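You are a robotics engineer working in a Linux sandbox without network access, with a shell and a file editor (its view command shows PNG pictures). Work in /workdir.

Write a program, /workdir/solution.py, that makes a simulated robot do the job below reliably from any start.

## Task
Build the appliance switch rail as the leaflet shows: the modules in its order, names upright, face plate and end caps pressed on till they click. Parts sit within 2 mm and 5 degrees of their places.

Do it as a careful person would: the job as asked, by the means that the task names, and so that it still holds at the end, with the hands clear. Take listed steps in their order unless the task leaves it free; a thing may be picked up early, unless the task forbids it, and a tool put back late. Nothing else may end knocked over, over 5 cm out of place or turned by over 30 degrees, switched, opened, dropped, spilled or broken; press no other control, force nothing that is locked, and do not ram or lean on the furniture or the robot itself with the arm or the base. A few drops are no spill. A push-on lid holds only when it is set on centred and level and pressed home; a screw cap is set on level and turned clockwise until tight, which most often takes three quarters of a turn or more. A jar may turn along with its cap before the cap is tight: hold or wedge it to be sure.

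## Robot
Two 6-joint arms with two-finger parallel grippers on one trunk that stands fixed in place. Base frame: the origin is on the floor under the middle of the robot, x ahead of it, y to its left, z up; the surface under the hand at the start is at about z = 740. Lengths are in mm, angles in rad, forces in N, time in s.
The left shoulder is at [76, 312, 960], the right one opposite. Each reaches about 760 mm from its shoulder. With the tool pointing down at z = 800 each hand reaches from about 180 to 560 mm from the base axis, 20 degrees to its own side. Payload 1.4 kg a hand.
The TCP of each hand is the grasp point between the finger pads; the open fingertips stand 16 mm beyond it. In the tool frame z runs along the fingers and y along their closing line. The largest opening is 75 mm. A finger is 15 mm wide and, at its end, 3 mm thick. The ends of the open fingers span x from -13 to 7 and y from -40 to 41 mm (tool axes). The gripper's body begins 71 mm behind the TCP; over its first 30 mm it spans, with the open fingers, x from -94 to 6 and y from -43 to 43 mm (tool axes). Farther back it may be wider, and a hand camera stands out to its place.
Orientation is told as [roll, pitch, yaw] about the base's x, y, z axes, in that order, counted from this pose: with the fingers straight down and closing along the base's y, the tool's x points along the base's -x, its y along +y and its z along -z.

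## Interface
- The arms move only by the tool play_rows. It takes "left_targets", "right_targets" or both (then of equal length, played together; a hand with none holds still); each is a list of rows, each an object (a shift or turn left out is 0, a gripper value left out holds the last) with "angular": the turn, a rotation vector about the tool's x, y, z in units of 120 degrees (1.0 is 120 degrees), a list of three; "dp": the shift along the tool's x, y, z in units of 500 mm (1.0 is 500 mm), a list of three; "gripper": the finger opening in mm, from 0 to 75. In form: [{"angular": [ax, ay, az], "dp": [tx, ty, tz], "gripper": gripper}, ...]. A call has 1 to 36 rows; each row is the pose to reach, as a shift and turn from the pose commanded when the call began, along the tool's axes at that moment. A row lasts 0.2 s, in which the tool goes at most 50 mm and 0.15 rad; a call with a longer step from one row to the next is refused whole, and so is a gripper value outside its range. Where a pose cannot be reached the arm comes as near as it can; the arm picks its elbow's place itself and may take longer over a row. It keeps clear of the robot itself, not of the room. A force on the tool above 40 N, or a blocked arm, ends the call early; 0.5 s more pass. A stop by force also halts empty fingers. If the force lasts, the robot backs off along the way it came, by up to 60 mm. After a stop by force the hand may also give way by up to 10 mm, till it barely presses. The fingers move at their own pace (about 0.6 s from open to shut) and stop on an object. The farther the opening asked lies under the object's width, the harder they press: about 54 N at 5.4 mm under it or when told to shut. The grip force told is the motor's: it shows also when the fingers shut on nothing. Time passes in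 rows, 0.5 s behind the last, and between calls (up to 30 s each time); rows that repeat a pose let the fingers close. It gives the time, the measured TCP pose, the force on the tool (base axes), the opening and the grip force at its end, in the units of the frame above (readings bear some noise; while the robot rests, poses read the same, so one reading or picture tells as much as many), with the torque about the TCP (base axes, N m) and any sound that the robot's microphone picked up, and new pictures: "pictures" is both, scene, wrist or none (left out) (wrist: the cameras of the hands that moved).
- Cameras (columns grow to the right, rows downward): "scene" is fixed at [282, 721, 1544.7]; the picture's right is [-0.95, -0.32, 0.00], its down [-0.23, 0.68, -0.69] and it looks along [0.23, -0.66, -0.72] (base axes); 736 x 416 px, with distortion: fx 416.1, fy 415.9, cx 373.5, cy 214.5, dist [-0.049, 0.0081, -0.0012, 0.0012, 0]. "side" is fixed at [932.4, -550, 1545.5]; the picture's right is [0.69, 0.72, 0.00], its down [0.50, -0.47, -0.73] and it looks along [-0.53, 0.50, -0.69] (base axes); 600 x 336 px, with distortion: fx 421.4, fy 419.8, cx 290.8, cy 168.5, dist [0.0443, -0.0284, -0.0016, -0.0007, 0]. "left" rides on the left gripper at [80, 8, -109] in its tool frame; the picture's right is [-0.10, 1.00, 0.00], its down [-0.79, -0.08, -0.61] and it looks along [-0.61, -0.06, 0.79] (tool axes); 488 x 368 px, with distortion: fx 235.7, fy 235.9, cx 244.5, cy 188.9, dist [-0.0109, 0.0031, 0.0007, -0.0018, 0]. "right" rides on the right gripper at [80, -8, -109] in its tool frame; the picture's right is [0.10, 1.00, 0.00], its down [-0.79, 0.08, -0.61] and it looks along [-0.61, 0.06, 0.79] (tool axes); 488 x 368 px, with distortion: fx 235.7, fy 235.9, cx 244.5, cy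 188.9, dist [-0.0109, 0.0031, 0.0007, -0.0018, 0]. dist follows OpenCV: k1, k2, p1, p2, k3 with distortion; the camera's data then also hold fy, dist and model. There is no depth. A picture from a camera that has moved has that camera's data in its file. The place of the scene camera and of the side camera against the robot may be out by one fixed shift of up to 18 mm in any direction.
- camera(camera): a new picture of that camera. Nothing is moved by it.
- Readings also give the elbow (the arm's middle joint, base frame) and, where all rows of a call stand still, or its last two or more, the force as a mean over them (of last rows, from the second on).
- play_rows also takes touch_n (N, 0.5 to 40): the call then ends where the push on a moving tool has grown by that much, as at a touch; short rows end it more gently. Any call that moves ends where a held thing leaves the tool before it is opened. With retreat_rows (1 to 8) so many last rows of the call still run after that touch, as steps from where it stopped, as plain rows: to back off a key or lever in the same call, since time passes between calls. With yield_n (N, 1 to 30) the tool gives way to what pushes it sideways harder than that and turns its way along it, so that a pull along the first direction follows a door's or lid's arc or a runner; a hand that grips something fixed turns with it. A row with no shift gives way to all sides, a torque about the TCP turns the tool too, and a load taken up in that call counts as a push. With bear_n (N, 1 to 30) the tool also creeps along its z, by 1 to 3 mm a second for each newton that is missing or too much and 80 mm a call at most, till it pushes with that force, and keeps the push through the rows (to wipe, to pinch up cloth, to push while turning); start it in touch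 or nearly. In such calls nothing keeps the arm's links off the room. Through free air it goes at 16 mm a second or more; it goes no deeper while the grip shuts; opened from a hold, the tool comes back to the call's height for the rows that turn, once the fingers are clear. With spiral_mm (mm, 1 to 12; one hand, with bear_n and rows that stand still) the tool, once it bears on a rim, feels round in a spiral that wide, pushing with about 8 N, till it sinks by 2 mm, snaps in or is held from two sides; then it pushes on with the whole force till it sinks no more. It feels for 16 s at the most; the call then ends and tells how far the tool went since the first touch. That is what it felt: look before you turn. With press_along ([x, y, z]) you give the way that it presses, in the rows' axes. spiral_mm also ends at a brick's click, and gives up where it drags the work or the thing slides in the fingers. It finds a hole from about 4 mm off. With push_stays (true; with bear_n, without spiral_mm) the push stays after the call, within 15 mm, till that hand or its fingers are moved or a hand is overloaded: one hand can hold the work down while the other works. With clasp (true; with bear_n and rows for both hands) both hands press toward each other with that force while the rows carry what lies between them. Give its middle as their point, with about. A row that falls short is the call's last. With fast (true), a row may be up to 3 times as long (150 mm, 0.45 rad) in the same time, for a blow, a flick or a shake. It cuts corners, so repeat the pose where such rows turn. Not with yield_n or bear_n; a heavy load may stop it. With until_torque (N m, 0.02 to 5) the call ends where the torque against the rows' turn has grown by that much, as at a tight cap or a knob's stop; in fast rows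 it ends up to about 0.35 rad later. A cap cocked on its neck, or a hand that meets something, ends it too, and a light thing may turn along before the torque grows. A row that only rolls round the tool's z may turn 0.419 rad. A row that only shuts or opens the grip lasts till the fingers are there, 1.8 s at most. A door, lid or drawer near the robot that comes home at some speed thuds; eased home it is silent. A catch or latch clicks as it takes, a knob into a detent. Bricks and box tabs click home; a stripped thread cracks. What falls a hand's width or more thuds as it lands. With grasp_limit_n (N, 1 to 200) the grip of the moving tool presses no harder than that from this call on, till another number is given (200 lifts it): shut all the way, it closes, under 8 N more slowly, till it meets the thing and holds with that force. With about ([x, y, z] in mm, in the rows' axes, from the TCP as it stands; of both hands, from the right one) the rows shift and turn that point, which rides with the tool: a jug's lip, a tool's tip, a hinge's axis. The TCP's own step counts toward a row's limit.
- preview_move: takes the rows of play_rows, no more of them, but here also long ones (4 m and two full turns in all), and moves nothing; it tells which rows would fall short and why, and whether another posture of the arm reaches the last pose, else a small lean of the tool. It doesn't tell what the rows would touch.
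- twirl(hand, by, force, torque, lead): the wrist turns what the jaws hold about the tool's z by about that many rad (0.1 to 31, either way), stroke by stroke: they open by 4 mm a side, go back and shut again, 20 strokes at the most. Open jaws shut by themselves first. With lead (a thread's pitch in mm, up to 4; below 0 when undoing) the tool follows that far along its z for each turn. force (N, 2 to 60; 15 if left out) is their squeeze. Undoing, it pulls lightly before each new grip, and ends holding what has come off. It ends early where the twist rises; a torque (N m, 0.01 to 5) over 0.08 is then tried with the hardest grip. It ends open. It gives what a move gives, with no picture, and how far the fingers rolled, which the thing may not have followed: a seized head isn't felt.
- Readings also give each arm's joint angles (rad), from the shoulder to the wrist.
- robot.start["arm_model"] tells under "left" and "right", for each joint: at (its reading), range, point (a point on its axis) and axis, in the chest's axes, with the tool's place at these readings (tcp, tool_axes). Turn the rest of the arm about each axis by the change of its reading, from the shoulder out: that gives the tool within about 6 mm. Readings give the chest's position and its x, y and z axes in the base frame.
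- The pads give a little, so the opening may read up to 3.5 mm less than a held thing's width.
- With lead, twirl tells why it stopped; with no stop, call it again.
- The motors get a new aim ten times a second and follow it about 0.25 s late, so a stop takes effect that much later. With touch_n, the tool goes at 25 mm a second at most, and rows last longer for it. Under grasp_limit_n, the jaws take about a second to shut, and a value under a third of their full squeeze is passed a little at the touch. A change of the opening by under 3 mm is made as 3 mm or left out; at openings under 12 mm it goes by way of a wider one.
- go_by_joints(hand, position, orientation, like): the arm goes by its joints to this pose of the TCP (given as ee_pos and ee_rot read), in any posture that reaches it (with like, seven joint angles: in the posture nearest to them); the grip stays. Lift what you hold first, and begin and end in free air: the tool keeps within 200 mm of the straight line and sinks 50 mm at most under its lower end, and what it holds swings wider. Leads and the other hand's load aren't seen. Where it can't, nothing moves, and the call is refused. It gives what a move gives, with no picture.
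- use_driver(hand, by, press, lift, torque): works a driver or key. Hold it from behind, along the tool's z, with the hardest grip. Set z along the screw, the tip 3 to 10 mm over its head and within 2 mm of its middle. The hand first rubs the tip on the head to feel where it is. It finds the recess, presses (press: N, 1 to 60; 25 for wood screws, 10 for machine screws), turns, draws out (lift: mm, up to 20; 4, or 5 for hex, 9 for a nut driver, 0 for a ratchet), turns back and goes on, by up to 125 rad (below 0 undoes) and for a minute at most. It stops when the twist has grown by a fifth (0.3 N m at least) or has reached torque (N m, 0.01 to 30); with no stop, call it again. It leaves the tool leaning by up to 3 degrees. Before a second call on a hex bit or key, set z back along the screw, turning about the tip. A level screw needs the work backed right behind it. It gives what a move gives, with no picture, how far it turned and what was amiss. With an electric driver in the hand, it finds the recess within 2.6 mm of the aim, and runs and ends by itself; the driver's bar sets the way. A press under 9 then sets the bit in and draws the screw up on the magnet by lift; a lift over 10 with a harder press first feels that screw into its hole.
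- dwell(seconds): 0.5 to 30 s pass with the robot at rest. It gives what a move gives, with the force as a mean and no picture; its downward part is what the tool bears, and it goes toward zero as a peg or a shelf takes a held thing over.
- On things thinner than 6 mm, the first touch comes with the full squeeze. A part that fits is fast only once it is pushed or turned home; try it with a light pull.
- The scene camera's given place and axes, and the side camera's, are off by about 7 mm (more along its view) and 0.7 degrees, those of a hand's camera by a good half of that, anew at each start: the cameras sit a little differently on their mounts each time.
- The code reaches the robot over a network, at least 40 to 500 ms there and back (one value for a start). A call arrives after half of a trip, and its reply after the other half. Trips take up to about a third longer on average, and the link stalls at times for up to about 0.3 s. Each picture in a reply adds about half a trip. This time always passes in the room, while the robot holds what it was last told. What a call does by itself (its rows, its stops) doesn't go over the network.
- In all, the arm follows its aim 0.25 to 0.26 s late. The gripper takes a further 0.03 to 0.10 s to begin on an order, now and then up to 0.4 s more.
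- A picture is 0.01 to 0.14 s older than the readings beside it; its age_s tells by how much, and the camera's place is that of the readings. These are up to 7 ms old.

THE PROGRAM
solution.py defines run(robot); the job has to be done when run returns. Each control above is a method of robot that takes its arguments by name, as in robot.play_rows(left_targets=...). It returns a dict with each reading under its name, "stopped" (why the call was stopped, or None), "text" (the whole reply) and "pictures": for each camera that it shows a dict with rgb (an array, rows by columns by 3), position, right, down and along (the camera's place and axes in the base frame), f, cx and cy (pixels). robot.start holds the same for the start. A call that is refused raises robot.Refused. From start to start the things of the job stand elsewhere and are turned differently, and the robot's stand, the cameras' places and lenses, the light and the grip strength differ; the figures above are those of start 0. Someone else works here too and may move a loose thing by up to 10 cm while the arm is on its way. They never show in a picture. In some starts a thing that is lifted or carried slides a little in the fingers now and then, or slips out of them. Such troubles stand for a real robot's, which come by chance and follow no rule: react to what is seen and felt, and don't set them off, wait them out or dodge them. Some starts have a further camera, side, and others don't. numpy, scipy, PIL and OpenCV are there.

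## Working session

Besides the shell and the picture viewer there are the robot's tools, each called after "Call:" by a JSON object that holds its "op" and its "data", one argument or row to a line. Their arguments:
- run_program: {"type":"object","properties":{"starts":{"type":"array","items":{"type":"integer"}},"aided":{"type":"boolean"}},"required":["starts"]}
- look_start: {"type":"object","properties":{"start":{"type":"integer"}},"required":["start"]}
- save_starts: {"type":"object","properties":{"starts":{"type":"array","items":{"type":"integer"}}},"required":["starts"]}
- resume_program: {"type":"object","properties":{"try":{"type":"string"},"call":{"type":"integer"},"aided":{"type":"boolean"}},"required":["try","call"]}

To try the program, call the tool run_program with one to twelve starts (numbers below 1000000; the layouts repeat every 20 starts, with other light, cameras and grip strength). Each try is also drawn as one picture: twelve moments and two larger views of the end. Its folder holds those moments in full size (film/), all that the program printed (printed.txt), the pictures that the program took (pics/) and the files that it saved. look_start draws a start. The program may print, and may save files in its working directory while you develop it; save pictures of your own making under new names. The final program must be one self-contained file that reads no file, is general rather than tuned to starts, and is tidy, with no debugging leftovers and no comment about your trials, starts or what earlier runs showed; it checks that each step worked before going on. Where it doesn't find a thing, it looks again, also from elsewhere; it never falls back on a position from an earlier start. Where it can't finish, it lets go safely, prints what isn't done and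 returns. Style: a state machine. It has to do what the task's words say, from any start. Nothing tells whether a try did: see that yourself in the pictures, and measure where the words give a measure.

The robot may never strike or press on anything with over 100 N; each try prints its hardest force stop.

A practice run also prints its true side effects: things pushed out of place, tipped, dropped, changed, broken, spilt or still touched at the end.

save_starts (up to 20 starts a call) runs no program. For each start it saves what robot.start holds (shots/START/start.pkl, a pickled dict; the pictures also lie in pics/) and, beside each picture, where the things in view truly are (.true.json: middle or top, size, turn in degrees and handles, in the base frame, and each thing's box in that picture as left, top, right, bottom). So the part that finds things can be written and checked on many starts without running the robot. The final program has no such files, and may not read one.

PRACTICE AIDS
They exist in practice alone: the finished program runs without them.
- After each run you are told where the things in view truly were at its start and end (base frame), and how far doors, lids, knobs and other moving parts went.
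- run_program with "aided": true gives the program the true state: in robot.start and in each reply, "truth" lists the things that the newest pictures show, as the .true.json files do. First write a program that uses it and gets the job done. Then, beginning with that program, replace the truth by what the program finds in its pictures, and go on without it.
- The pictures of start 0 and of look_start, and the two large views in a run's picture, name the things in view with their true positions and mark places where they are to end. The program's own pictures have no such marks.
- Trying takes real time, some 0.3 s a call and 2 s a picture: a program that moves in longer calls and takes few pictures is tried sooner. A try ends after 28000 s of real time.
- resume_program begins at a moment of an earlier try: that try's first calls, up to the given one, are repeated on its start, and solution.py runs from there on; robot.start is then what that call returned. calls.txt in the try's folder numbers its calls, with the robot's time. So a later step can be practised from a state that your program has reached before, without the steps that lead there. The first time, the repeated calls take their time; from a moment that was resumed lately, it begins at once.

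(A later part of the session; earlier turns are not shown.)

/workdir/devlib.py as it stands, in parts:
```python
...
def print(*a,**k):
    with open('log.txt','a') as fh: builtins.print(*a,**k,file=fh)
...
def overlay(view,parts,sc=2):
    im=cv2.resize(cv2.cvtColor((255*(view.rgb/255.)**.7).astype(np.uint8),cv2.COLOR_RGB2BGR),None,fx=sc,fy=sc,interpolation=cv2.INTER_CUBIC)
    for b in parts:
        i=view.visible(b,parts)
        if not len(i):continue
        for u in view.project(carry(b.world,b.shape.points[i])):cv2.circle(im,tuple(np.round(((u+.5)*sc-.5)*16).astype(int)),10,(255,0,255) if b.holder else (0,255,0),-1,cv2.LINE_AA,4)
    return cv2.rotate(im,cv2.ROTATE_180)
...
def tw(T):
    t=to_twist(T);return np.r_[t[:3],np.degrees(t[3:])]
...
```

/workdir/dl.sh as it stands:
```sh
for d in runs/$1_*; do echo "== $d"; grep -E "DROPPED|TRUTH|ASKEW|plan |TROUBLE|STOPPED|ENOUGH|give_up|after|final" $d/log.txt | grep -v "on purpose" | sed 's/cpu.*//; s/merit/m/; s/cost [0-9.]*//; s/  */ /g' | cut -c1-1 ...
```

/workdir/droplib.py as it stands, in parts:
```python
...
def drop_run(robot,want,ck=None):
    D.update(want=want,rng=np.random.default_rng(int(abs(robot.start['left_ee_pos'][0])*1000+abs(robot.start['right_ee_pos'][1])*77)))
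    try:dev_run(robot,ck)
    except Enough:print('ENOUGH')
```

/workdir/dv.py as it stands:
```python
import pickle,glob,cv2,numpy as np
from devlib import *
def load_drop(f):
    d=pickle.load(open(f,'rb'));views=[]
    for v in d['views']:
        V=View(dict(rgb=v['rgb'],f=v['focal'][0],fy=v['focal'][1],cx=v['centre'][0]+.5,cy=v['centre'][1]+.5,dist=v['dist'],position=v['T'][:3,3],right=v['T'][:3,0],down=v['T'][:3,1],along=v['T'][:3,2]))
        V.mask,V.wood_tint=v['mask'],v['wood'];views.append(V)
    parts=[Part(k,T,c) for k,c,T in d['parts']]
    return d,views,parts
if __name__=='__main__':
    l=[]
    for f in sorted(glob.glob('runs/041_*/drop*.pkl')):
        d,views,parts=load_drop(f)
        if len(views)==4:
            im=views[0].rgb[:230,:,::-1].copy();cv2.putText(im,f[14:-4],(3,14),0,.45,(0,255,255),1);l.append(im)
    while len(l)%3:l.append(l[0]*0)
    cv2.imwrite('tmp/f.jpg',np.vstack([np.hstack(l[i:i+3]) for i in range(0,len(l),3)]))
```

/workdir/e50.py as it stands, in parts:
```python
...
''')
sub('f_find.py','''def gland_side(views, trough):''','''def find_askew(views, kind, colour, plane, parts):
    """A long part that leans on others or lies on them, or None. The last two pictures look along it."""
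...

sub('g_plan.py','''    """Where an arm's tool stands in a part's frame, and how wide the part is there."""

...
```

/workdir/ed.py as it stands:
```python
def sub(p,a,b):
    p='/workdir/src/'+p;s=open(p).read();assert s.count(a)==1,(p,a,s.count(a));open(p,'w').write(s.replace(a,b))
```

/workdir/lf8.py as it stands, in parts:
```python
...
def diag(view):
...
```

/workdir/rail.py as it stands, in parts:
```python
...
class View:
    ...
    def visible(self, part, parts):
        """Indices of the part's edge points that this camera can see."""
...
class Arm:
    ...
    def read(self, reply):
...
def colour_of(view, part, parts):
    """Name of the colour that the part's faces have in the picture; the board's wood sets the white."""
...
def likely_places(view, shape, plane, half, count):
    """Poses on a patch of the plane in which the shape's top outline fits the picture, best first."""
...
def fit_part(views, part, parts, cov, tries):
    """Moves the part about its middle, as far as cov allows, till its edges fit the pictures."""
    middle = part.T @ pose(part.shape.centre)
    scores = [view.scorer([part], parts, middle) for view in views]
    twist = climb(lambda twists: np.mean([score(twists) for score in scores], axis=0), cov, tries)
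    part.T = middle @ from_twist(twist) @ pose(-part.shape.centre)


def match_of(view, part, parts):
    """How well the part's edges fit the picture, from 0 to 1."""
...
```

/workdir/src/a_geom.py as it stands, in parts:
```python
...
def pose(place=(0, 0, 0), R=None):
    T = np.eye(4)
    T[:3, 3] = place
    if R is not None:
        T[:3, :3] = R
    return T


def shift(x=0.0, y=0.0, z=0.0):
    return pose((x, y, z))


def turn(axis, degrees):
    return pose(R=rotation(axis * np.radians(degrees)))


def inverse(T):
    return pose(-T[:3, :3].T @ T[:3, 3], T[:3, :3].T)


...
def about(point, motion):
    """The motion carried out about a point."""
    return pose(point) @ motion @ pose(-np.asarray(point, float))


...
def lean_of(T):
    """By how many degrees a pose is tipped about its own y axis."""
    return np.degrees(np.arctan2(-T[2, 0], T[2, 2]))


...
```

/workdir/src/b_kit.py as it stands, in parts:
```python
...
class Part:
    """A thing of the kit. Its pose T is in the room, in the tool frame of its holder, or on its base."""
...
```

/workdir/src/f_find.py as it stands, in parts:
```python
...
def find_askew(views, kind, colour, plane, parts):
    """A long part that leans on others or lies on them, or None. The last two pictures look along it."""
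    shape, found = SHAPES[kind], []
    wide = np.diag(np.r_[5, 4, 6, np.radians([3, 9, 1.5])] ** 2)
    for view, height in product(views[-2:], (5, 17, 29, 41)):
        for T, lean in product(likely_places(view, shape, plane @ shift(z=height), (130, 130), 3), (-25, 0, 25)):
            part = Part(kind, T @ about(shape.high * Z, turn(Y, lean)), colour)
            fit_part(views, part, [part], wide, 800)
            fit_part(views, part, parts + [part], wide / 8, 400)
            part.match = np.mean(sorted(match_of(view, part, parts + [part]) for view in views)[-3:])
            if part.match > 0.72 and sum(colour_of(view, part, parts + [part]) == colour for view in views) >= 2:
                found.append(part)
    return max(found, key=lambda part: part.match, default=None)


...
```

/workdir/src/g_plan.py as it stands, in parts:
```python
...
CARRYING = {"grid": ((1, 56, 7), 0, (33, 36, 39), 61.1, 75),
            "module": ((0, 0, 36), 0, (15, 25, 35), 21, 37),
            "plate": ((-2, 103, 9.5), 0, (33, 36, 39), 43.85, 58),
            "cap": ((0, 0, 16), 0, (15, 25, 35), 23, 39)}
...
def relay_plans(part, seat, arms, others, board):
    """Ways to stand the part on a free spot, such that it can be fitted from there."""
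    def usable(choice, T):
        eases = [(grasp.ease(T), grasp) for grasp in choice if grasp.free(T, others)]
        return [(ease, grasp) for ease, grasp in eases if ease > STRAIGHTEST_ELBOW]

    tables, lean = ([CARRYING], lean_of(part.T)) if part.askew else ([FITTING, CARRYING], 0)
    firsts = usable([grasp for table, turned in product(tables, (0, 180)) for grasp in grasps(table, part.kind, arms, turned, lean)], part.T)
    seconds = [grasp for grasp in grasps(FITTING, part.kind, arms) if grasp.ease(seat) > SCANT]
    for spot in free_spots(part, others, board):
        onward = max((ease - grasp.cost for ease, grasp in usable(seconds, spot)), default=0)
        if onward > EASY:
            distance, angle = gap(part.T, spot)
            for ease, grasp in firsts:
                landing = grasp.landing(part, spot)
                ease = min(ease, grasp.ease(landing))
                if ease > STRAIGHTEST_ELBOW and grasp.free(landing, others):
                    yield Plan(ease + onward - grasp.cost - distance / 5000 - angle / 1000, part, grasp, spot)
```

```bash
cd /workdir && cat > ak3.py <<'E'
from dv import *
import time,sys
def askew(views,kind,colour,plane,parts,leans):
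    shape, found = SHAPES[kind], []
    wide = np.diag(np.r_[5, 4, 6, np.radians([3, 9, 1.5])] ** 2)
    for view, height in product(views[-2:], (5, 17, 29, 41)):
        for T, lean in product(likely_places(view, shape, plane @ shift(z=height), (130, 130), 3), leans):
            part = Part(kind, T @ about(shape.high * Z, turn(Y, lean)), colour)
            fit_part(views, part, [part], wide, 800)
            fit_part(views, part, parts + [part], wide / 8, 400)
            part.ms=[match_of(view, part, parts + [part]) for view in views]
            part.match = np.mean(sorted(part.ms)[-3:]);part.h=(height,lean)
            found.append(part)
    return sorted(found,key=lambda p:-p.match)
rows=[]
for f in ['runs/043_start2006/drop02.pkl','runs/043_start2009/drop01.pkl','runs/043_start2001/drop01.pkl','runs/043_start2003/drop01.pkl']:
    d,views,parts=load_drop(f)
    board=[p for p in parts if p.kind=='board'][0];others=[p for p in parts if p is not board]
    x,y=d['last'];t=time.process_time()
    found=askew(views,*d['missing'][0],board.T@shift(x,y,0),others,(-25,0,25,55))
    print(f[5:],d['missing'],[(t['centre'],t['yaw']+90,t['tilt']) for t in d['truth']],'cpu %.1f'%(time.process_time()-t))
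    for p in found[:4]:
        w=tw(inverse(board.T)@p.T@pose(p.shape.centre))+(568,45,752,0,0,0)
        print('   ',w,p.h,'%.2f'%p.match,np.round(p.ms,2).tolist(),[colour_of(v,p,others+[p]) for v in views])
    p=found[0]
    rows.append(np.hstack([cv2.rotate(overlay(views[k],[p],1),cv2.ROTATE_180)[:260] for k in (0,-2,-1)]))
cv2.imwrite('tmp/f.jpg',np.vstack(rows))
E
python ak3.py
```

```text
043_start2006/drop02.pkl [('grid', 'dark')] [([524.0, 44.0, 778.0], 0.0, 62)] cpu 23.0
    [504.6  29.9 805.8  -2.1  37.9  -6.5] (41, 25) 0.59 [0.53, 0.27, 0.52, 0.71, 0.0, 0.15] ['dark', 'dark', 'dark', 'dark', 'dark', 'dark']
    [456.4  60.1 773.1  -0.2  54.5  -0.1] (5, 55) 0.53 [0.48, 0.18, 0.58, 0.52, 0.0, 0.09] ['dark', 'brown', 'dark', 'dark', 'dark', 'dark']
    [459.7  69.1 769.1  -0.9  54.4  -1.9] (5, 55) 0.52 [0.5, 0.48, 0.58, 0.46, 0.0, 0.09] ['dark', 'brown', 'dark', 'dark', 'dark', 'dark']
    [504.2  37.7 806.8  -2.1  38.1  -5.4] (41, 25) 0.49 [0.63, 0.26, 0.43, 0.42, 0.0, 0.12] ['dark', 'dark', 'dark', 'dark', 'wood', 'dark']
043_start2009/drop01.pkl [('plate', 'pale')] [([545.0, 134.0, 777.0], -3.0, 134)] cpu 21.8
    [553.9 133.  771.5  -0.5 -35.5  -0.2] (17, -25) 0.62 [0.56, 0.66, 0.55, 0.63, 0.36, 0.44] ['dark', 'pale', 'pale', 'pale', 'dark', 'dark']
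    [550.  133.2 771.   -0.2 -24.6  -2. ] (29, -25) 0.60 [0.6, 0.61, 0.58, 0.59, 0.42, 0.39] ['dark', 'pale', 'pale', 'pale', 'dark', 'dark']
    [546.9 133.8 774.9   0.1 -13.1  -2.6] (29, 0) 0.58 [0.52, 0.63, 0.55, 0.56, 0.48, 0.43] ['dark', 'dark', 'pale', 'pale', 'dark', 'dark']
    [540.2 138.5 803.1   2.1  28.   -1.8] (29, 25) 0.55 [0.64, 0.57, 0.46, 0.0, 0.44, 0.32] ['dark', 'dark', 'dark', 'dark', 'dark', 'dark']
043_start2001/drop01.pkl [('plate', 'pale')] [([603.0, 86.0, 775.0], 0.0, 18)] cpu 22.2
    [603.7  84.9 774.8   0.2  19.7   0.7] (17, 0) 0.74 [0.71, 0.76, 0.76, 0.57, 0.61, 0.38] ['dark', 'dark', 'dark', 'dark', 'pale', 'pale']
    [603.   85.6 775.2  -0.7  20.   -0.6] (5, 25) 0.71 [0.73, 0.71, 0.7, 0.5, 0.69, 0.57] ['dark', 'dark', 'dark', 'dark', 'pale', 'pale']
    [603.2  84.6 775.1   0.2  19.2   0.1] (17, 25) 0.71 [0.67, 0.73, 0.73, 0.53, 0.59, 0.68] ['dark', 'dark', 'dark', 'dark', 'pale', 'pale']
    [602.5  84.7 775.2  -0.3  20.3  -0.3] (29, 25) 0.71 [0.69, 0.7, 0.74, 0.53, 0.65, 0.5] ['dark', 'dark', 'dark', 'dark', 'pale', 'pale']
043_start2003/drop01.pkl [('plate', 'pale')] [([548.0, 104.0, 772.0], -1.0, 29)] cpu 23.1
    [548.6 103.  772.2   0.4 -29.2  -0.6] (5, -25) 0.74 [0.78, 0.7, 0.74, 0.46, 0.59, 0.61] ['dark', 'dark', 'pale', 'pale', 'dark', 'dark']
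    [548.5 103.1 772.7  -0.2 -26.7  -0.8] (17, 0) 0.72 [0.77, 0.69, 0.62, 0.55, 0.57, 0.68] ['dark', 'dark', 'pale', 'pale', 'dark', 'dark']
    [548.6 102.8 771.9   0.4 -27.6  -0.9] (17, -25) 0.70 [0.67, 0.65, 0.66, 0.4, 0.58, 0.76] ['dark', 'dark', 'pale', 'pale', 'dark', 'dark']
    [547.8 103.  772.9   0.5 -25.   -0.6] (5, 0) 0.69 [0.74, 0.66, 0.63, 0.58, 0.46, 0.68] ['dark', 'dark', 'pale', 'pale', 'dark', 'dark']
```

View /workdir/tmp/f.jpg

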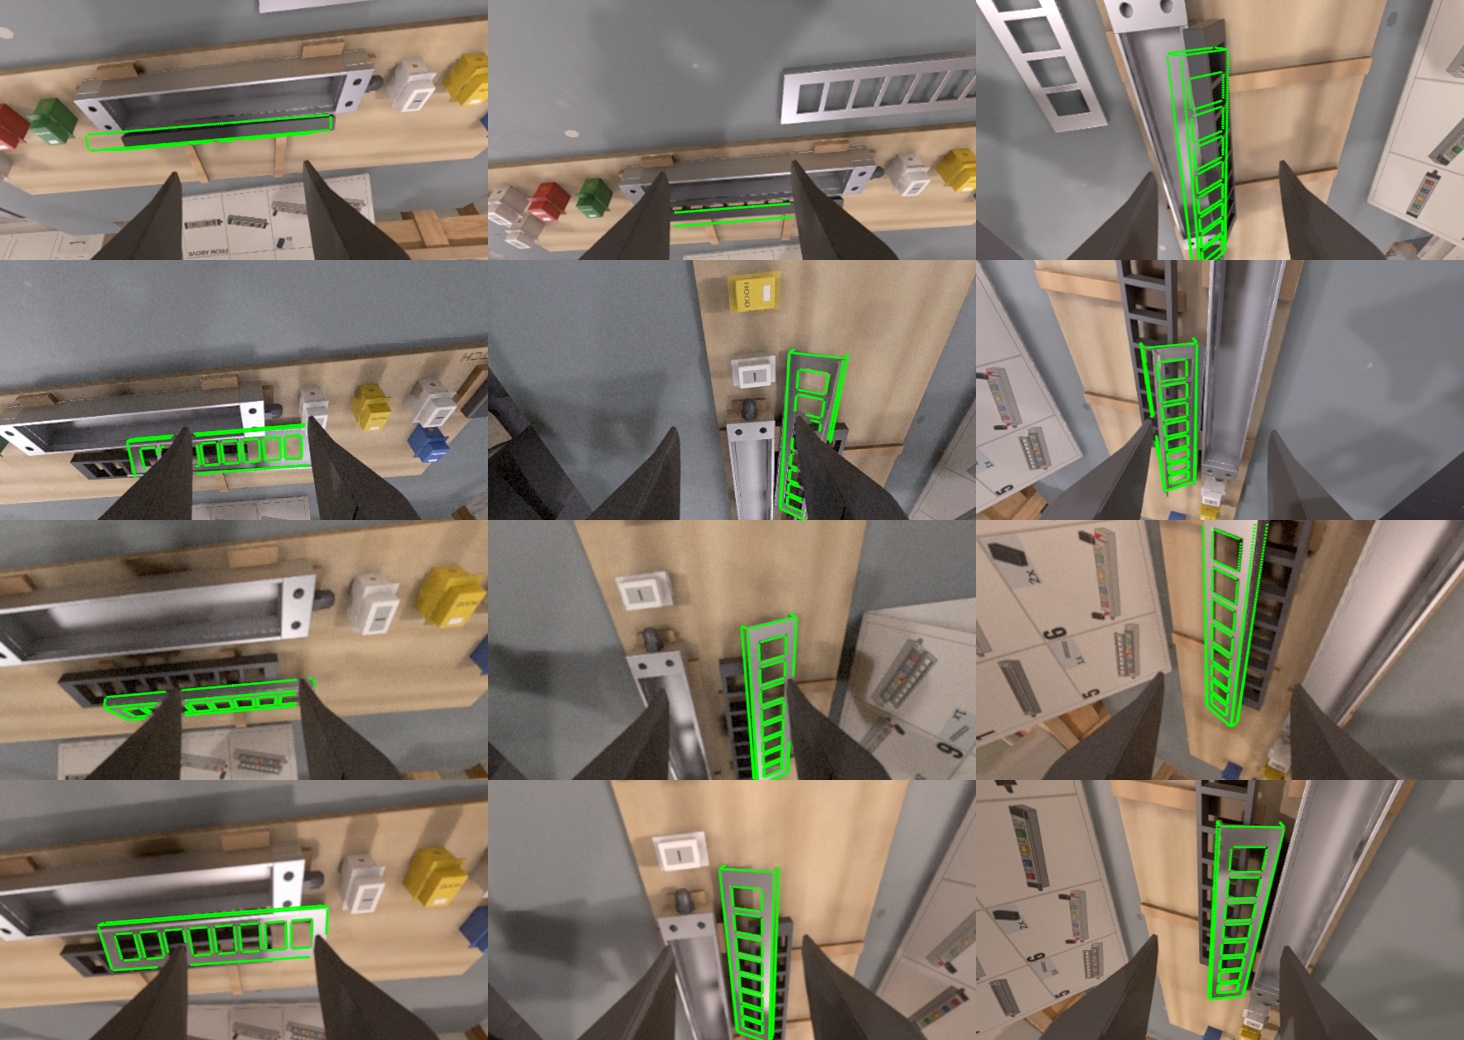

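```bash
cd /workdir && cat > ak4.py <<'E'
from dv import *
import time,sys
def askew(views,kind,colour,plane,parts):
    shape, found = SHAPES[kind], []
    wide = np.diag(np.r_[5, 4, 6, np.radians([3, 9, 1.5])] ** 2)
    for view, height in product(views[-1:], range(-45,60,15)):
        for T in likely_places(view, shape, plane @ turn(Y,55)@shift(z=height), (80, 130), 3):
            part = Part(kind, T, colour)
            fit_part(views, part, [part], wide, 800)
            fit_part(views, part, parts + [part], wide / 8, 400)
            part.ms=[match_of(view, part, parts + [part]) for view in views]
            part.match = np.mean(sorted(part.ms)[-3:]);part.h=(height,)
            found.append(part)
    return sorted(found,key=lambda p:-p.match)
for f in ['runs/043_start2006/drop02.pkl']:
    d,views,parts=load_drop(f)
    board=[p for p in parts if p.kind=='board'][0];others=[p for p in parts if p is not board]
    x,y=d['last'];t=time.process_time();print(x+568,y+45)
    found=askew(views,*d['missing'][0],board.T@shift(x,y,0),others)
    print(f[5:],d['missing'],[(t['centre'],t['yaw']+90,t['tilt']) for t in d['truth']],'cpu %.1f'%(time.process_time()-t))
    p=Part('grid',board.T@shift(524-568,44-45,778-752)@turn(Y,62)@pose(-SHAPES['grid'].centre));fit_part(views,p,others+[p],np.diag(np.r_[1,1,1,np.radians([.5,2,.5])]**2),500)
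    p.h='true';p.ms=[match_of(v,p,others+[p]) for v in views];p.match=np.mean(sorted(p.ms)[-3:])
    for p in found[:4]+[p]:
        w=tw(inverse(board.T)@p.T@pose(p.shape.centre))+(568,45,752,0,0,0)
        print('   ',w,p.h,'%.2f'%p.match,np.round(p.ms,2).tolist(),[len(v.visible(p,others+[p])) for v in views],len(p.shape.points))
for f in sorted(glob.glob('runs/04[23]_*/drop*.pkl')):
    d,views,parts=load_drop(f)
    for g in parts:
        if g.kind=='grid':print(f[5:],[colour_of(v,g,parts) for v in views])
E
python ak4.py
```

```text
482.180612815813 37.888879420751756
043_start2006/drop02.pkl [('grid', 'dark')] [([524.0, 44.0, 778.0], 0.0, 62)] cpu 5.1
    [538.7  24.  765.1  -0.5  64.6  -1.4] (30,) 0.52 [0.62, 0.0, 0.51, 0.43, 0.0, 0.18] [269, 251, 261, 277, 165, 888] 1040
    [543.8  46.4 767.7   0.1  51.    0.1] (30,) 0.45 [0.76, 0.45, 0.0, 0.0, 0.0, 0.13] [287, 307, 240, 248, 170, 888] 1040
    [449.8  58.7 783.2  -0.2  56.9  -0.4] (-30,) 0.44 [0.44, 0.52, 0.35, 0.0, 0.28, 0.18] [260, 325, 260, 250, 380, 642] 1040
    [450.2  82.1 720.5   0.1  63.4   0.2] (-45,) 0.42 [0.41, 0.39, 0.42, 0.41, 0.03, 0.0] [260, 468, 260, 260, 362, 128] 1040
    [524.4  43.6 778.4   0.1  63.1   0. ] true 0.56 [0.93, 0.0, 0.0, 0.0, 0.0, 0.74] [269, 249, 234, 241, 177, 888] 1040
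042_start2000/drop01.pkl ['dark', 'dark', 'dark', 'dark', 'dark', 'dark']
042_start2005/drop01.pkl ['dark', 'dark', 'dark', 'dark', 'dark', 'dark']
042_start2006/drop01.pkl ['dark', 'dark', 'dark', 'dark', 'dark', 'dark']
042_start2008/drop01.pkl ['dark', 'dark', 'dark', 'dark', 'dark', 'dark']
042_start2009/drop01.pkl ['dark', 'dark', 'dark', 'dark', 'dark', 'dark']
043_start2000/drop01.pkl ['dark', 'dark', 'dark', 'dark', 'dark', 'dark']
043_start2001/drop01.pkl ['dark', 'dark', 'dark', 'dark', 'dark', 'dark']
043_start2003/drop01.pkl ['dark', 'dark', 'dark', 'dark', 'dark', 'dark']
043_start2005/drop01.pkl ['brown', 'brown', 'dark', 'dark', 'dark', 'dark']
043_start2006/drop01.pkl ['dark', 'dark', 'dark', 'dark', 'dark', 'dark']
043_start2009/drop01.pkl ['dark', 'dark', 'dark', 'dark', 'dark', 'dark']
```

```bash
cd /workdir && python - <<'E'
from ed import sub
sub('f_find.py','''            if part.match > 0.72 and sum(colour_of(view, part, parts + [part]) == colour for view in views) >= 2:''','''            if part.match > 0.66 and any(colour_of(view, part, parts + [part]) == colour for view in views):''')
sub('g_plan.py','''([CARRYING], lean_of(part.T)) if''','''([CARRYING], np.clip(lean_of(part.T), -30, 30)) if''')
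E
./build.sh; for r in 037_start1002 037_start1008 038_start1014 039_start771908 039_start81761 040_start812278; do echo "== $r"; cut -c1-100 runs/$r/printed.txt | head -8; grep -n "left the tool" runs/$r/calls.txt | cut -c1-200; done; head -5 runs/037_start1002/calls.txt | cut -c1-200
cat > solution.py <<'E'
import sys;sys.path.insert(0,'/workdir')
from droplib import *
def run(robot):
    n={}
    def want(part,rng):
        if part.kind!='plate':return None
        if part.holder.tool[0,3]>520 and not n.get('first'):
            n['first']=1;return None
        n['k']=n.get('k',0)+1
        if n['k'] in (1,3) :return (5,10)
    drop_run(robot,want)
E
```

```text
== 037_start1002
Setback: the left arm was stopped: stopped in row 6 (left hand): the held thing left the tool; the c
The rail is built.
== 037_start1008
Setback: the left arm was stopped: stopped in row 6 (left hand): the held thing left the tool; the c
Setback: the fuse isn't where it was
The rail is built.
== 038_start1014
Setback: the left arm was stopped: stopped in row 20 (left hand): the held thing left the tool; the 
Setback: the right hand doesn't get into place with the red module
Setback: the left arm was stopped: stopped in row 6 (left hand): the held thing left the tool; the c
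Setback: the fuse isn't where it was
The rail is built.
== 039_start771908
Setback: the left arm was stopped: stopped in row 7 (left hand): the held thing left the tool; the c
Setback: the left hand doesn't get into place with the blue module
Setback: the right hand doesn't get into place with the fuse
Setback: the left arm was stopped: stopped in row 7 (left hand): the held thing left the tool; the c
Setback: the left hand doesn't get into place with the face plate
The rail is built.
== 039_start81761
Setback: the left arm was stopped: stopped in row 6 (left hand): the held thing left the tool; the c
The rail is built.
== 040_start812278
Setback: the left arm was stopped: stopped in row 8 (left hand): the held thing left the tool; the c
Giving up: can't find: face plate
Not done: grid, red module, blue module, yellow module, green module, fuse, fuse, fuse, fuse, face p
1 3.4 s play_rows
2 4.2 s go_by_joints
3 7.0 s play_rows
4 7.1 s camera
5 9.6 s play_rows
```

Call:
{"op": "run_program", "data": {
  "starts": [2010,2011,2012,2013,2014,2015],
  "aided": true
}}

```text
start 2010: the program ran to its end; ended at 509 s after 321 calls; force stops 0; side effects: rail fuse0 is still touched; picture: runs/044_start2010/film.png
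truly, at the start (base frame, mm): module grid middle [571.0, 45.0, 768.0], turned -90.0 degrees; red hob module middle [493.0, -225.0, 774.0], turned -90.0 degrees; white fuse module middle [493.0, 250.0, 774.0], turned -90.0 degrees; blue fridge module middle [568.0, 415.0, 774.0], turned -90.0 degrees; white fuse module middle [493.0, 380.0, 774.0], turned -90.0 degrees; yellow hood module middle [493.0, 315.0, 774.0], turned -90.0 degrees; white fuse module middle [568.0, -325.0, 774.0], turned -90.0 degrees; green washer module middle [493.0, -160.0, 774.0], turned -90.0 degrees; white fuse module middle [493.0, -290.0, 774.0], turned -90.0 degrees; face plate middle [656.0, 45.0, 767.0], turned -90.0 degrees; end cap middle [493.0, 445.0, 766.0], turned -90.0 degrees; end cap middle [493.0, -355.0, 766.0], turned -90.0 degrees; aluminium trough middle [484.0, 56.0, 769.0], turned -90.0 degrees; switch kit board middle [568.0, 45.0, 751.0], turned -90.0 degrees
truly, at the end (base frame, mm): module grid middle [484.0, 46.0, 786.0], turned -90.0 degrees; red hob module middle [484.0, 144.0, 788.0], turned -90.0 degrees; white fuse module middle [323.0, 328.0, 940.0], turned 1.0 degrees; blue fridge module middle [484.0, 88.0, 788.0], turned -90.0 degrees; white fuse module middle [484.0, 116.0, 788.0], turned -90.0 degrees; yellow hood module middle [485.0, 32.0, 788.0], turned -90.0 degrees; white fuse module middle [485.0, -52.0, 788.0], turned -90.0 degrees; green washer module middle [485.0, -24.0, 788.0], turned -90.0 degrees; white fuse module middle [485.0, 4.0, 788.0], turned -90.0 degrees; face plate middle [379.0, 131.0, 747.0], turned -90.0 degrees; end cap middle [493.0, 445.0, 766.0], turned -90.0 degrees; end cap middle [493.0, -355.0, 766.0], turned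 -90.0 degrees; aluminium trough middle [484.0, 56.0, 769.0], turned -90.0 degrees; switch kit board middle [568.0, 45.0, 751.0], turned -90.0 degrees
truly, parts that move: laser bracket slides from 0 (shut) to 160 (open) mm: -0 at the start, -0 to -0 on the way, -0 at the end; laser pole crank turns from 0 (shut) to 2880 (open) degrees: -0 at the start, -0 to -0 on the way, -0 at the end
Setback: the left arm was stopped: stopped in row 20 (left hand): the held thing left the tool; the commanded pose is now the measured one
Setback: the blue module isn't where it was
Setback: dropped on purpose
Setback: the fingers didn't close on the face plate
Setback: the fingers didn't close on the face plate
Setback: the fingers didn't close on the face plate
Setback: the fingers didn't close on the face plate
Setback: the fingers didn't close on the face plate
Setback: the fingers didn't close on the face plate
Setback: the fingers didn't close on the face plate
Setback: the fingers didn't close on the face plate
Setback: the fingers didn't close on the face plate
Setback: the fingers didn't close on the face plate
Not done: face plate, end cap, end cap

start 2011: the program ran to its end; ended at 603 s after 342 calls; force stops 0; side effects: none; picture: runs/044_start2011/film.png
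truly, at the start (base frame, mm): module grid middle [571.0, 45.0, 768.0], turned -90.0 degrees; red hob module middle [493.0, -225.0, 774.0], turned -90.0 degrees; white fuse module middle [493.0, 250.0, 774.0], turned -90.0 degrees; blue fridge module middle [568.0, 415.0, 774.0], turned -90.0 degrees; white fuse module middle [493.0, 380.0, 774.0], turned -90.0 degrees; yellow hood module middle [493.0, 315.0, 774.0], turned -90.0 degrees; white fuse module middle [568.0, -325.0, 774.0], turned -90.0 degrees; green washer module middle [493.0, -160.0, 774.0], turned -90.0 degrees; white fuse module middle [493.0, -290.0, 774.0], turned -90.0 degrees; face plate middle [656.0, 45.0, 767.0], turned -90.0 degrees; end cap middle [493.0, 445.0, 766.0], turned -90.0 degrees; end cap middle [493.0, -355.0, 766.0], turned -90.0 degrees; aluminium trough middle [484.0, 56.0, 769.0], turned -90.0 degrees; switch kit board middle [568.0, 45.0, 751.0], turned -90.0 degrees
truly, at the end (base frame, mm): module grid middle [483.0, 46.0, 786.0], turned -90.0 degrees; red hob module middle [483.0, 144.0, 788.0], turned -90.0 degrees; white fuse module middle [483.0, 60.0, 788.0], turned -90.0 degrees; blue fridge module middle [483.0, 88.0, 788.0], turned -90.0 degrees; white fuse module middle [483.0, 116.0, 788.0], turned -90.0 degrees; yellow hood module middle [483.0, 32.0, 788.0], turned -90.0 degrees; white fuse module middle [483.0, -52.0, 788.0], turned -90.0 degrees; green washer module middle [483.0, -24.0, 788.0], turned -90.0 degrees; white fuse module middle [483.0, 4.0, 788.0], turned -90.0 degrees; face plate middle [400.0, 72.0, 747.0], turned -90.0 degrees; end cap middle [493.0, 445.0, 766.0], turned -90.0 degrees; end cap middle [493.0, -355.0, 766.0], turned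 -90.0 degrees; aluminium trough middle [483.0, 56.0, 769.0], turned -90.0 degrees; switch kit board middle [568.0, 45.0, 751.0], turned -90.0 degrees
truly, parts that move: laser bracket slides from 0 (shut) to 160 (open) mm: -0 at the start, -0 to -0 on the way, -0 at the end; laser pole crank turns from 0 (shut) to 2880 (open) degrees: -0 at the start, -0 to -0 on the way, -0 at the end
Setback: dropped on purpose
Setback: the fingers didn't close on the face plate
Setback: the fingers didn't close on the face plate
Setback: the fingers didn't close on the face plate
Setback: the fingers didn't close on the face plate
Setback: the fingers didn't close on the face plate
Setback: the face plate isn't where it was
Giving up: can't find: face plate
Not done: face plate, end cap, end cap

start 2012: the program ran to its end; ended at 670 s after 326 calls; force stops 0; side effects: none; picture: runs/044_start2012/film.png
truly, at the start (base frame, mm): module grid middle [571.0, 45.0, 768.0], turned -90.0 degrees; red hob module middle [493.0, -225.0, 774.0], turned -90.0 degrees; white fuse module middle [493.0, 250.0, 774.0], turned -90.0 degrees; blue fridge module middle [568.0, 415.0, 774.0], turned -90.0 degrees; white fuse module middle [493.0, 380.0, 774.0], turned -90.0 degrees; yellow hood module middle [493.0, 315.0, 774.0], turned -90.0 degrees; white fuse module middle [568.0, -325.0, 774.0], turned -90.0 degrees; green washer module middle [493.0, -160.0, 774.0], turned -90.0 degrees; white fuse module middle [493.0, -290.0, 774.0], turned -90.0 degrees; face plate middle [656.0, 45.0, 767.0], turned -90.0 degrees; end cap middle [493.0, 445.0, 766.0], turned -90.0 degrees; end cap middle [493.0, -355.0, 766.0], turned -90.0 degrees; aluminium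 trough middle [484.0, 56.0, 769.0], turned -90.0 degrees; switch kit board middle [568.0, 45.0, 751.0], turned -90.0 degrees
truly, at the end (base frame, mm): module grid middle [394.0, 41.0, 783.0], turned -86.0 degrees; red hob module middle [385.0, 139.0, 784.0], turned -86.0 degrees; white fuse module middle [387.0, 111.0, 784.0], turned -86.0 degrees; blue fridge module middle [390.0, 83.0, 784.0], turned -86.0 degrees; white fuse module middle [392.0, 55.0, 784.0], turned -86.0 degrees; yellow hood module middle [394.0, 27.0, 784.0], turned -86.0 degrees; white fuse module middle [400.0, -56.0, 784.0], turned -86.0 degrees; green washer module middle [398.0, -29.0, 784.0], turned -86.0 degrees; white fuse module middle [396.0, -1.0, 784.0], turned -86.0 degrees; face plate middle [387.0, 116.0, 747.0], turned -86.0 degrees; end cap middle [493.0, 445.0, 766.0], turned -90.0 degrees; end cap middle [493.0, -355.0, 766.0], turned -90.0 degrees; aluminium trough middle [397.0, 52.0, 766.0], turned -86.0 degrees
truly, parts that move: laser bracket slides from 0 (shut) to 160 (open) mm: -0 at the start, -0 to -0 on the way, -0 at the end; laser pole crank turns from 0 (shut) to 2880 (open) degrees: -0 at the start, -0 to -0 on the way, -0 at the end
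Setback: the fuse isn't where it was
Setback: dropped on purpose
Setback: the left hand doesn't get into place with the face plate
Setback: dropped on purpose
Setback: the face plate isn't where it was
Giving up: can't find: face plate, end cap
Not done: face plate, end cap, end cap

start 2013: the program ran to its end; ended at 655 s after 332 calls; force stops 0; side effects: none; picture: runs/044_start2013/film.png
truly, at the start (base frame, mm): module grid middle [571.0, 45.0, 768.0], turned -90.0 degrees; red hob module middle [493.0, -225.0, 774.0], turned -90.0 degrees; white fuse module middle [493.0, 250.0, 774.0], turned -90.0 degrees; blue fridge module middle [568.0, 415.0, 774.0], turned -90.0 degrees; white fuse module middle [493.0, 380.0, 774.0], turned -90.0 degrees; yellow hood module middle [493.0, 315.0, 774.0], turned -90.0 degrees; white fuse module middle [568.0, -325.0, 774.0], turned -90.0 degrees; green washer module middle [493.0, -160.0, 774.0], turned -90.0 degrees; white fuse module middle [493.0, -290.0, 774.0], turned -90.0 degrees; face plate middle [656.0, 45.0, 767.0], turned -90.0 degrees; end cap middle [493.0, 445.0, 766.0], turned -90.0 degrees; end cap middle [493.0, -355.0, 766.0], turned -90.0 degrees; aluminium trough middle [484.0, 56.0, 769.0], turned -90.0 degrees; switch kit board middle [568.0, 45.0, 751.0], turned -90.0 degrees
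truly, at the end (base frame, mm): module grid middle [483.0, 45.0, 786.0], turned -90.0 degrees; red hob module middle [483.0, 143.0, 788.0], turned -90.0 degrees; white fuse module middle [483.0, 59.0, 788.0], turned -89.0 degrees; blue fridge module middle [483.0, 87.0, 788.0], turned -90.0 degrees; white fuse module middle [483.0, 115.0, 788.0], turned -90.0 degrees; yellow hood module middle [483.0, 31.0, 788.0], turned -89.0 degrees; white fuse module middle [483.0, -53.0, 788.0], turned -90.0 degrees; green washer module middle [483.0, -25.0, 788.0], turned -90.0 degrees; white fuse module middle [483.0, 3.0, 788.0], turned -90.0 degrees; face plate middle [406.0, 103.0, 747.0], turned -89.0 degrees; end cap middle [493.0, 445.0, 766.0], turned -90.0 degrees; end cap middle [493.0, -355.0, 766.0], turned -90.0 degrees; aluminium trough middle [483.0, 56.0, 769.0], turned -90.0 degrees; switch kit board middle [568.0, 45.0, 751.0], turned -90.0 degrees
truly, parts that move: laser bracket slides from 0 (shut) to 160 (open) mm: -0 at the start, -0 to -0 on the way, -0 at the end; laser pole crank turns from 0 (shut) to 2880 (open) degrees: -0 at the start, -0 to -0 on the way, -0 at the end
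Setback: the green module isn't where it was
Setback: dropped on purpose
Setback: dropped on purpose
Setback: the face plate isn't where it was
Giving up: can't find: face plate
Not done: face plate, end cap, end cap

start 2014: the program ran to its end; ended at 751 s after 389 calls; force stops 0; side effects: none; picture: runs/044_start2014/film.png
truly, at the start (base frame, mm): module grid middle [571.0, 45.0, 768.0], turned -90.0 degrees; red hob module middle [493.0, -225.0, 774.0], turned -90.0 degrees; white fuse module middle [493.0, 250.0, 774.0], turned -90.0 degrees; blue fridge module middle [568.0, 415.0, 774.0], turned -90.0 degrees; white fuse module middle [493.0, 380.0, 774.0], turned -90.0 degrees; yellow hood module middle [493.0, 315.0, 774.0], turned -90.0 degrees; white fuse module middle [568.0, -325.0, 774.0], turned -90.0 degrees; green washer module middle [493.0, -160.0, 774.0], turned -90.0 degrees; white fuse module middle [493.0, -290.0, 774.0], turned -90.0 degrees; face plate middle [656.0, 45.0, 767.0], turned -90.0 degrees; end cap middle [493.0, 445.0, 766.0], turned -90.0 degrees; end cap middle [493.0, -355.0, 766.0], turned -90.0 degrees; aluminium trough middle [484.0, 56.0, 769.0], turned -90.0 degrees; switch kit board middle [568.0, 45.0, 751.0], turned -90.0 degrees
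truly, at the end (base frame, mm): module grid middle [485.0, 45.0, 786.0], turned -90.0 degrees; red hob module middle [485.0, 143.0, 788.0], turned -90.0 degrees; white fuse module middle [485.0, 59.0, 788.0], turned -90.0 degrees; blue fridge module middle [485.0, 87.0, 788.0], turned -90.0 degrees; white fuse module middle [485.0, 115.0, 788.0], turned -90.0 degrees; yellow hood module middle [485.0, 31.0, 788.0], turned -90.0 degrees; white fuse module middle [485.0, -53.0, 788.0], turned -90.0 degrees; green washer module middle [485.0, -25.0, 788.0], turned -90.0 degrees; white fuse module middle [485.0, 3.0, 788.0], turned -90.0 degrees; face plate middle [403.0, 50.0, 747.0], turned -91.0 degrees; end cap middle [493.0, 445.0, 766.0], turned -90.0 degrees; end cap middle [493.0, -355.0, 766.0], turned -90.0 degrees; aluminium trough middle [485.0, 56.0, 769.0], turned -90.0 degrees; switch kit board middle [568.0, 45.0, 751.0], turned -90.0 degrees
truly, parts that move: laser bracket slides from 0 (shut) to 160 (open) mm: -0 at the start, -0 to -0 on the way, -0 at the end; laser pole crank turns from 0 (shut) to 2880 (open) degrees: -0 at the start, -0 to -0 on the way, -0 at the end
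Setback: dropped on purpose
Setback: the fingers didn't close on the face plate
Setback: the fingers didn't close on the face plate
Setback: the fingers didn't close on the face plate
Setback: the fingers didn't close on the face plate
Setback: the fingers didn't close on the face plate
Setback: the fingers didn't close on the face plate
Setback: the fingers didn't close on the face plate
Setback: the fingers didn't close on the face plate
Setback: the face plate isn't where it was
Giving up: can't find: face plate
Not done: face plate, end cap, end cap

start 2015: the program ran to its end; ended at 578 s after 296 calls; force stops 0; side effects: none; picture: runs/044_start2015/film.png
truly, at the start (base frame, mm): module grid middle [571.0, 45.0, 768.0], turned -90.0 degrees; red hob module middle [493.0, -225.0, 774.0], turned -90.0 degrees; white fuse module middle [493.0, 250.0, 774.0], turned -90.0 degrees; blue fridge module middle [568.0, 415.0, 774.0], turned -90.0 degrees; white fuse module middle [493.0, 380.0, 774.0], turned -90.0 degrees; yellow hood module middle [493.0, 315.0, 774.0], turned -90.0 degrees; white fuse module middle [568.0, -325.0, 774.0], turned -90.0 degrees; green washer module middle [493.0, -160.0, 774.0], turned -90.0 degrees; white fuse module middle [493.0, -290.0, 774.0], turned -90.0 degrees; face plate middle [656.0, 45.0, 767.0], turned -90.0 degrees; end cap middle [493.0, 445.0, 766.0], turned -90.0 degrees; end cap middle [493.0, -355.0, 766.0], turned -90.0 degrees; aluminium trough middle [484.0, 56.0, 769.0], turned -90.0 degrees; switch kit board middle [568.0, 45.0, 751.0], turned -90.0 degrees
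truly, at the end (base frame, mm): module grid middle [476.0, 41.0, 795.0], turned -89.0 degrees; red hob module middle [476.0, 139.0, 794.0], turned -89.0 degrees; white fuse module middle [476.0, 111.0, 795.0], turned -89.0 degrees; blue fridge module middle [476.0, 83.0, 795.0], turned -89.0 degrees; white fuse module middle [477.0, 55.0, 796.0], turned -89.0 degrees; yellow hood module middle [477.0, 27.0, 797.0], turned -89.0 degrees; white fuse module middle [478.0, -57.0, 800.0], turned -89.0 degrees; green washer module middle [478.0, -29.0, 799.0], turned -89.0 degrees; white fuse module middle [477.0, -1.0, 798.0], turned -89.0 degrees; face plate middle [404.0, 104.0, 747.0], turned -93.0 degrees; end cap middle [493.0, 445.0, 766.0], turned -90.0 degrees; end cap middle [493.0, -355.0, 766.0], turned -90.0 degrees; aluminium trough middle [471.0, 56.0, 774.0], turned -90.0 degrees; switch kit board middle [568.0, 45.0, 751.0], turned -90.0 degrees
truly, parts that move: laser bracket slides from 0 (shut) to 160 (open) mm: -0 at the start, -0 to -0 on the way, -0 at the end; laser pole crank turns from 0 (shut) to 2880 (open) degrees: -0 at the start, -0 to -0 on the way, -0 at the end
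Setback: dropped on purpose
Setback: the face plate isn't where it was
Setback: the face plate isn't where it was
Giving up: can't find: face plate
Not done: face plate, end cap, end cap
```

```bash
cd /workdir && for d in runs/044_*; do echo "== $d"; sed -n '/DROPPED/,$p' $d/log.txt | grep -E "DROPPED|TRUTH|ASKEW|plan |TROUBLE|STOPPED|ENOUGH|give_up|heard" | grep -v "on purpose" | sed 's/cpu.*//; s/merit/m/; s/cost [0-9.]*//; s/  */ /g' | cut -c1-110 | head -12; done
python - <<'E'
import glob,cv2,re,numpy as np
rows=[]
for d in sorted(glob.glob('/workdir/runs/044_*')):
    t=open(d+'/log.txt').read();t=t[t.index('DROPPED'):]
    ns=[int(n) for n in re.findall(r'^look (\d+)',t,re.M)][:4]
    ims=[cv2.resize(cv2.imread(f'{d}/o{n:03d}.jpg'),(440,332))[70:] for n in ns]
    for im,n in zip(ims,ns):cv2.putText(im,f'{d[-4:]} {n}',(3,250),0,.5,(0,255,255),1)
    rows.append(np.hstack(ims))
cv2.imwrite('/workdir/tmp/f.jpg',np.vstack(rows))
E
```

```text
== runs/044_start2010
 DROPPED face plate row 7 w 64
 plan face plate left m 0.85 at [483.4 45.6 792.8 0. -0. 0.1] 
 TROUBLE the fingers didn't close on the face plate
 plan face plate left m 0.85 at [478.7 40.1 784.9 0.6 -2. 0.1] 
 TROUBLE the fingers didn't close on the face plate
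 plan face plate left m 0.85 at [484.4 42.2 785.4 0.7 0.4 1.3] 
 TROUBLE the fingers didn't close on the face plate
 plan face plate left m 0.85 at [478.8 42.2 785.8 0.7 0.2 0.1] 
 TROUBLE the fingers didn't close on the face plate
 plan face plate left m 0.85 at [478.7 42.4 785.9 0.6 0.1 0.1] 
 TROUBLE the fingers didn't close on the face plate
 plan face plate left m 0.85 at [485.5 42.1 786. 0.6 0.3 -0.2] 
== runs/044_start2011
 DROPPED face plate row 9 w 64
 plan face plate left m 0.85 at [484.1 45.3 792.7 0. -0. 0.3] 
 TROUBLE the fingers didn't close on the face plate
 plan face plate left m 0.85 at [477.9 46.8 787.3 3.1 0.8 0.6] 
 TROUBLE the fingers didn't close on the face plate
 plan face plate left m 0.84 at [482.6 48.3 787.4 3. 2.2 2.9] 
 TROUBLE the fingers didn't close on the face plate
 plan face plate left m 0.85 at [478.3 51.7 787.9 3. 2.3 0.6] 
 TROUBLE the fingers didn't close on the face plate
 plan face plate left m 0.85 at [478.3 51.8 787.9 3. 2.3 0.6] 
 TROUBLE the fingers didn't close on the face plate
 plan face plate left m 0.82 at [482.2 47.1 787.6 3. 2.6 2.8] 
== runs/044_start2012
 DROPPED face plate row 7 w 57
 plan face plate left m 0.85 at [481.7 45.5 792.8 0. -0. 0.4] 
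 TROUBLE the left hand doesn't get into place with the face plate
 DROPPED face plate row 1 w 57
 plan face plate left m 0.85 at [491.9 37.5 798.2 1.5 -6.1 1.6] 
 TROUBLE the face plate isn't where it was
 TRUTH [([387.0, 116.0, 747.0], 4.0, 180)]
 ASKEW None
## give_up call 325 t=None face plate
== runs/044_start2013
 DROPPED face plate row 5 w 64
 TRUTH [([411.0, 175.0, 747.0], 0.0, 0)]
 plan face plate left m 1.69 at [411.3 174.7 740.2 -0. -0.1 -0.2] [390. 215. 740. 0. 0. 0.] 
 plan face plate left m 0.83 at [388.9 214.9 740.3 0. -0.1 -0.1] 
 DROPPED face plate row 8 w 64
 plan face plate left m 0.85 at [480.9 45. 792.7 0. -0. 0.2] 
 TROUBLE the face plate isn't where it was
 TRUTH [([406.0, 103.0, 747.0], 1.0, 180)]
 ASKEW None
## give_up call 331 t=None face plate
== runs/044_start2014
 DROPPED face plate row 8 w 60
 plan face plate left m 0.85 at [481. 45.4 792.8 -0. -0. 0.2] 
 TROUBLE the fingers didn't close on the face plate
 plan face plate left m 0.85 at [477.5 49.3 789.6 0.5 -1.2 0.1] 
 TROUBLE the fingers didn't close on the face plate
 plan face plate left m 0.85 at [484.1 48.4 790. 0.4 -1.6 0.3] 
 TROUBLE the fingers didn't close on the face plate
 plan face plate left m 0.85 at [478.1 49.3 790.1 0.4 -1. 0.1] 
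 TROUBLE the fingers didn't close on the face plate
 plan face plate left m 0.85 at [478.3 50.4 790.2 0.4 -1. 0. ] 
 TROUBLE the fingers didn't close on the face plate
 plan face plate left m 0.85 at [484.1 52.4 790.6 0.4 -1.3 0.2] 
== runs/044_start2015
 DROPPED face plate row 8 w 60
 plan face plate left m 0.85 at [482.9 45.9 792.8 0. -0. 0.1] 
 TROUBLE the face plate isn't where it was
 plan face plate left m 0.85 at [484.5 47.1 792.8 0. -0. 0.5] 
 TROUBLE the face plate isn't where it was
 TRUTH [([404.0, 104.0, 747.0], -3.0, 180)]
 ASKEW None
## give_up call 295 t=None face plate
```

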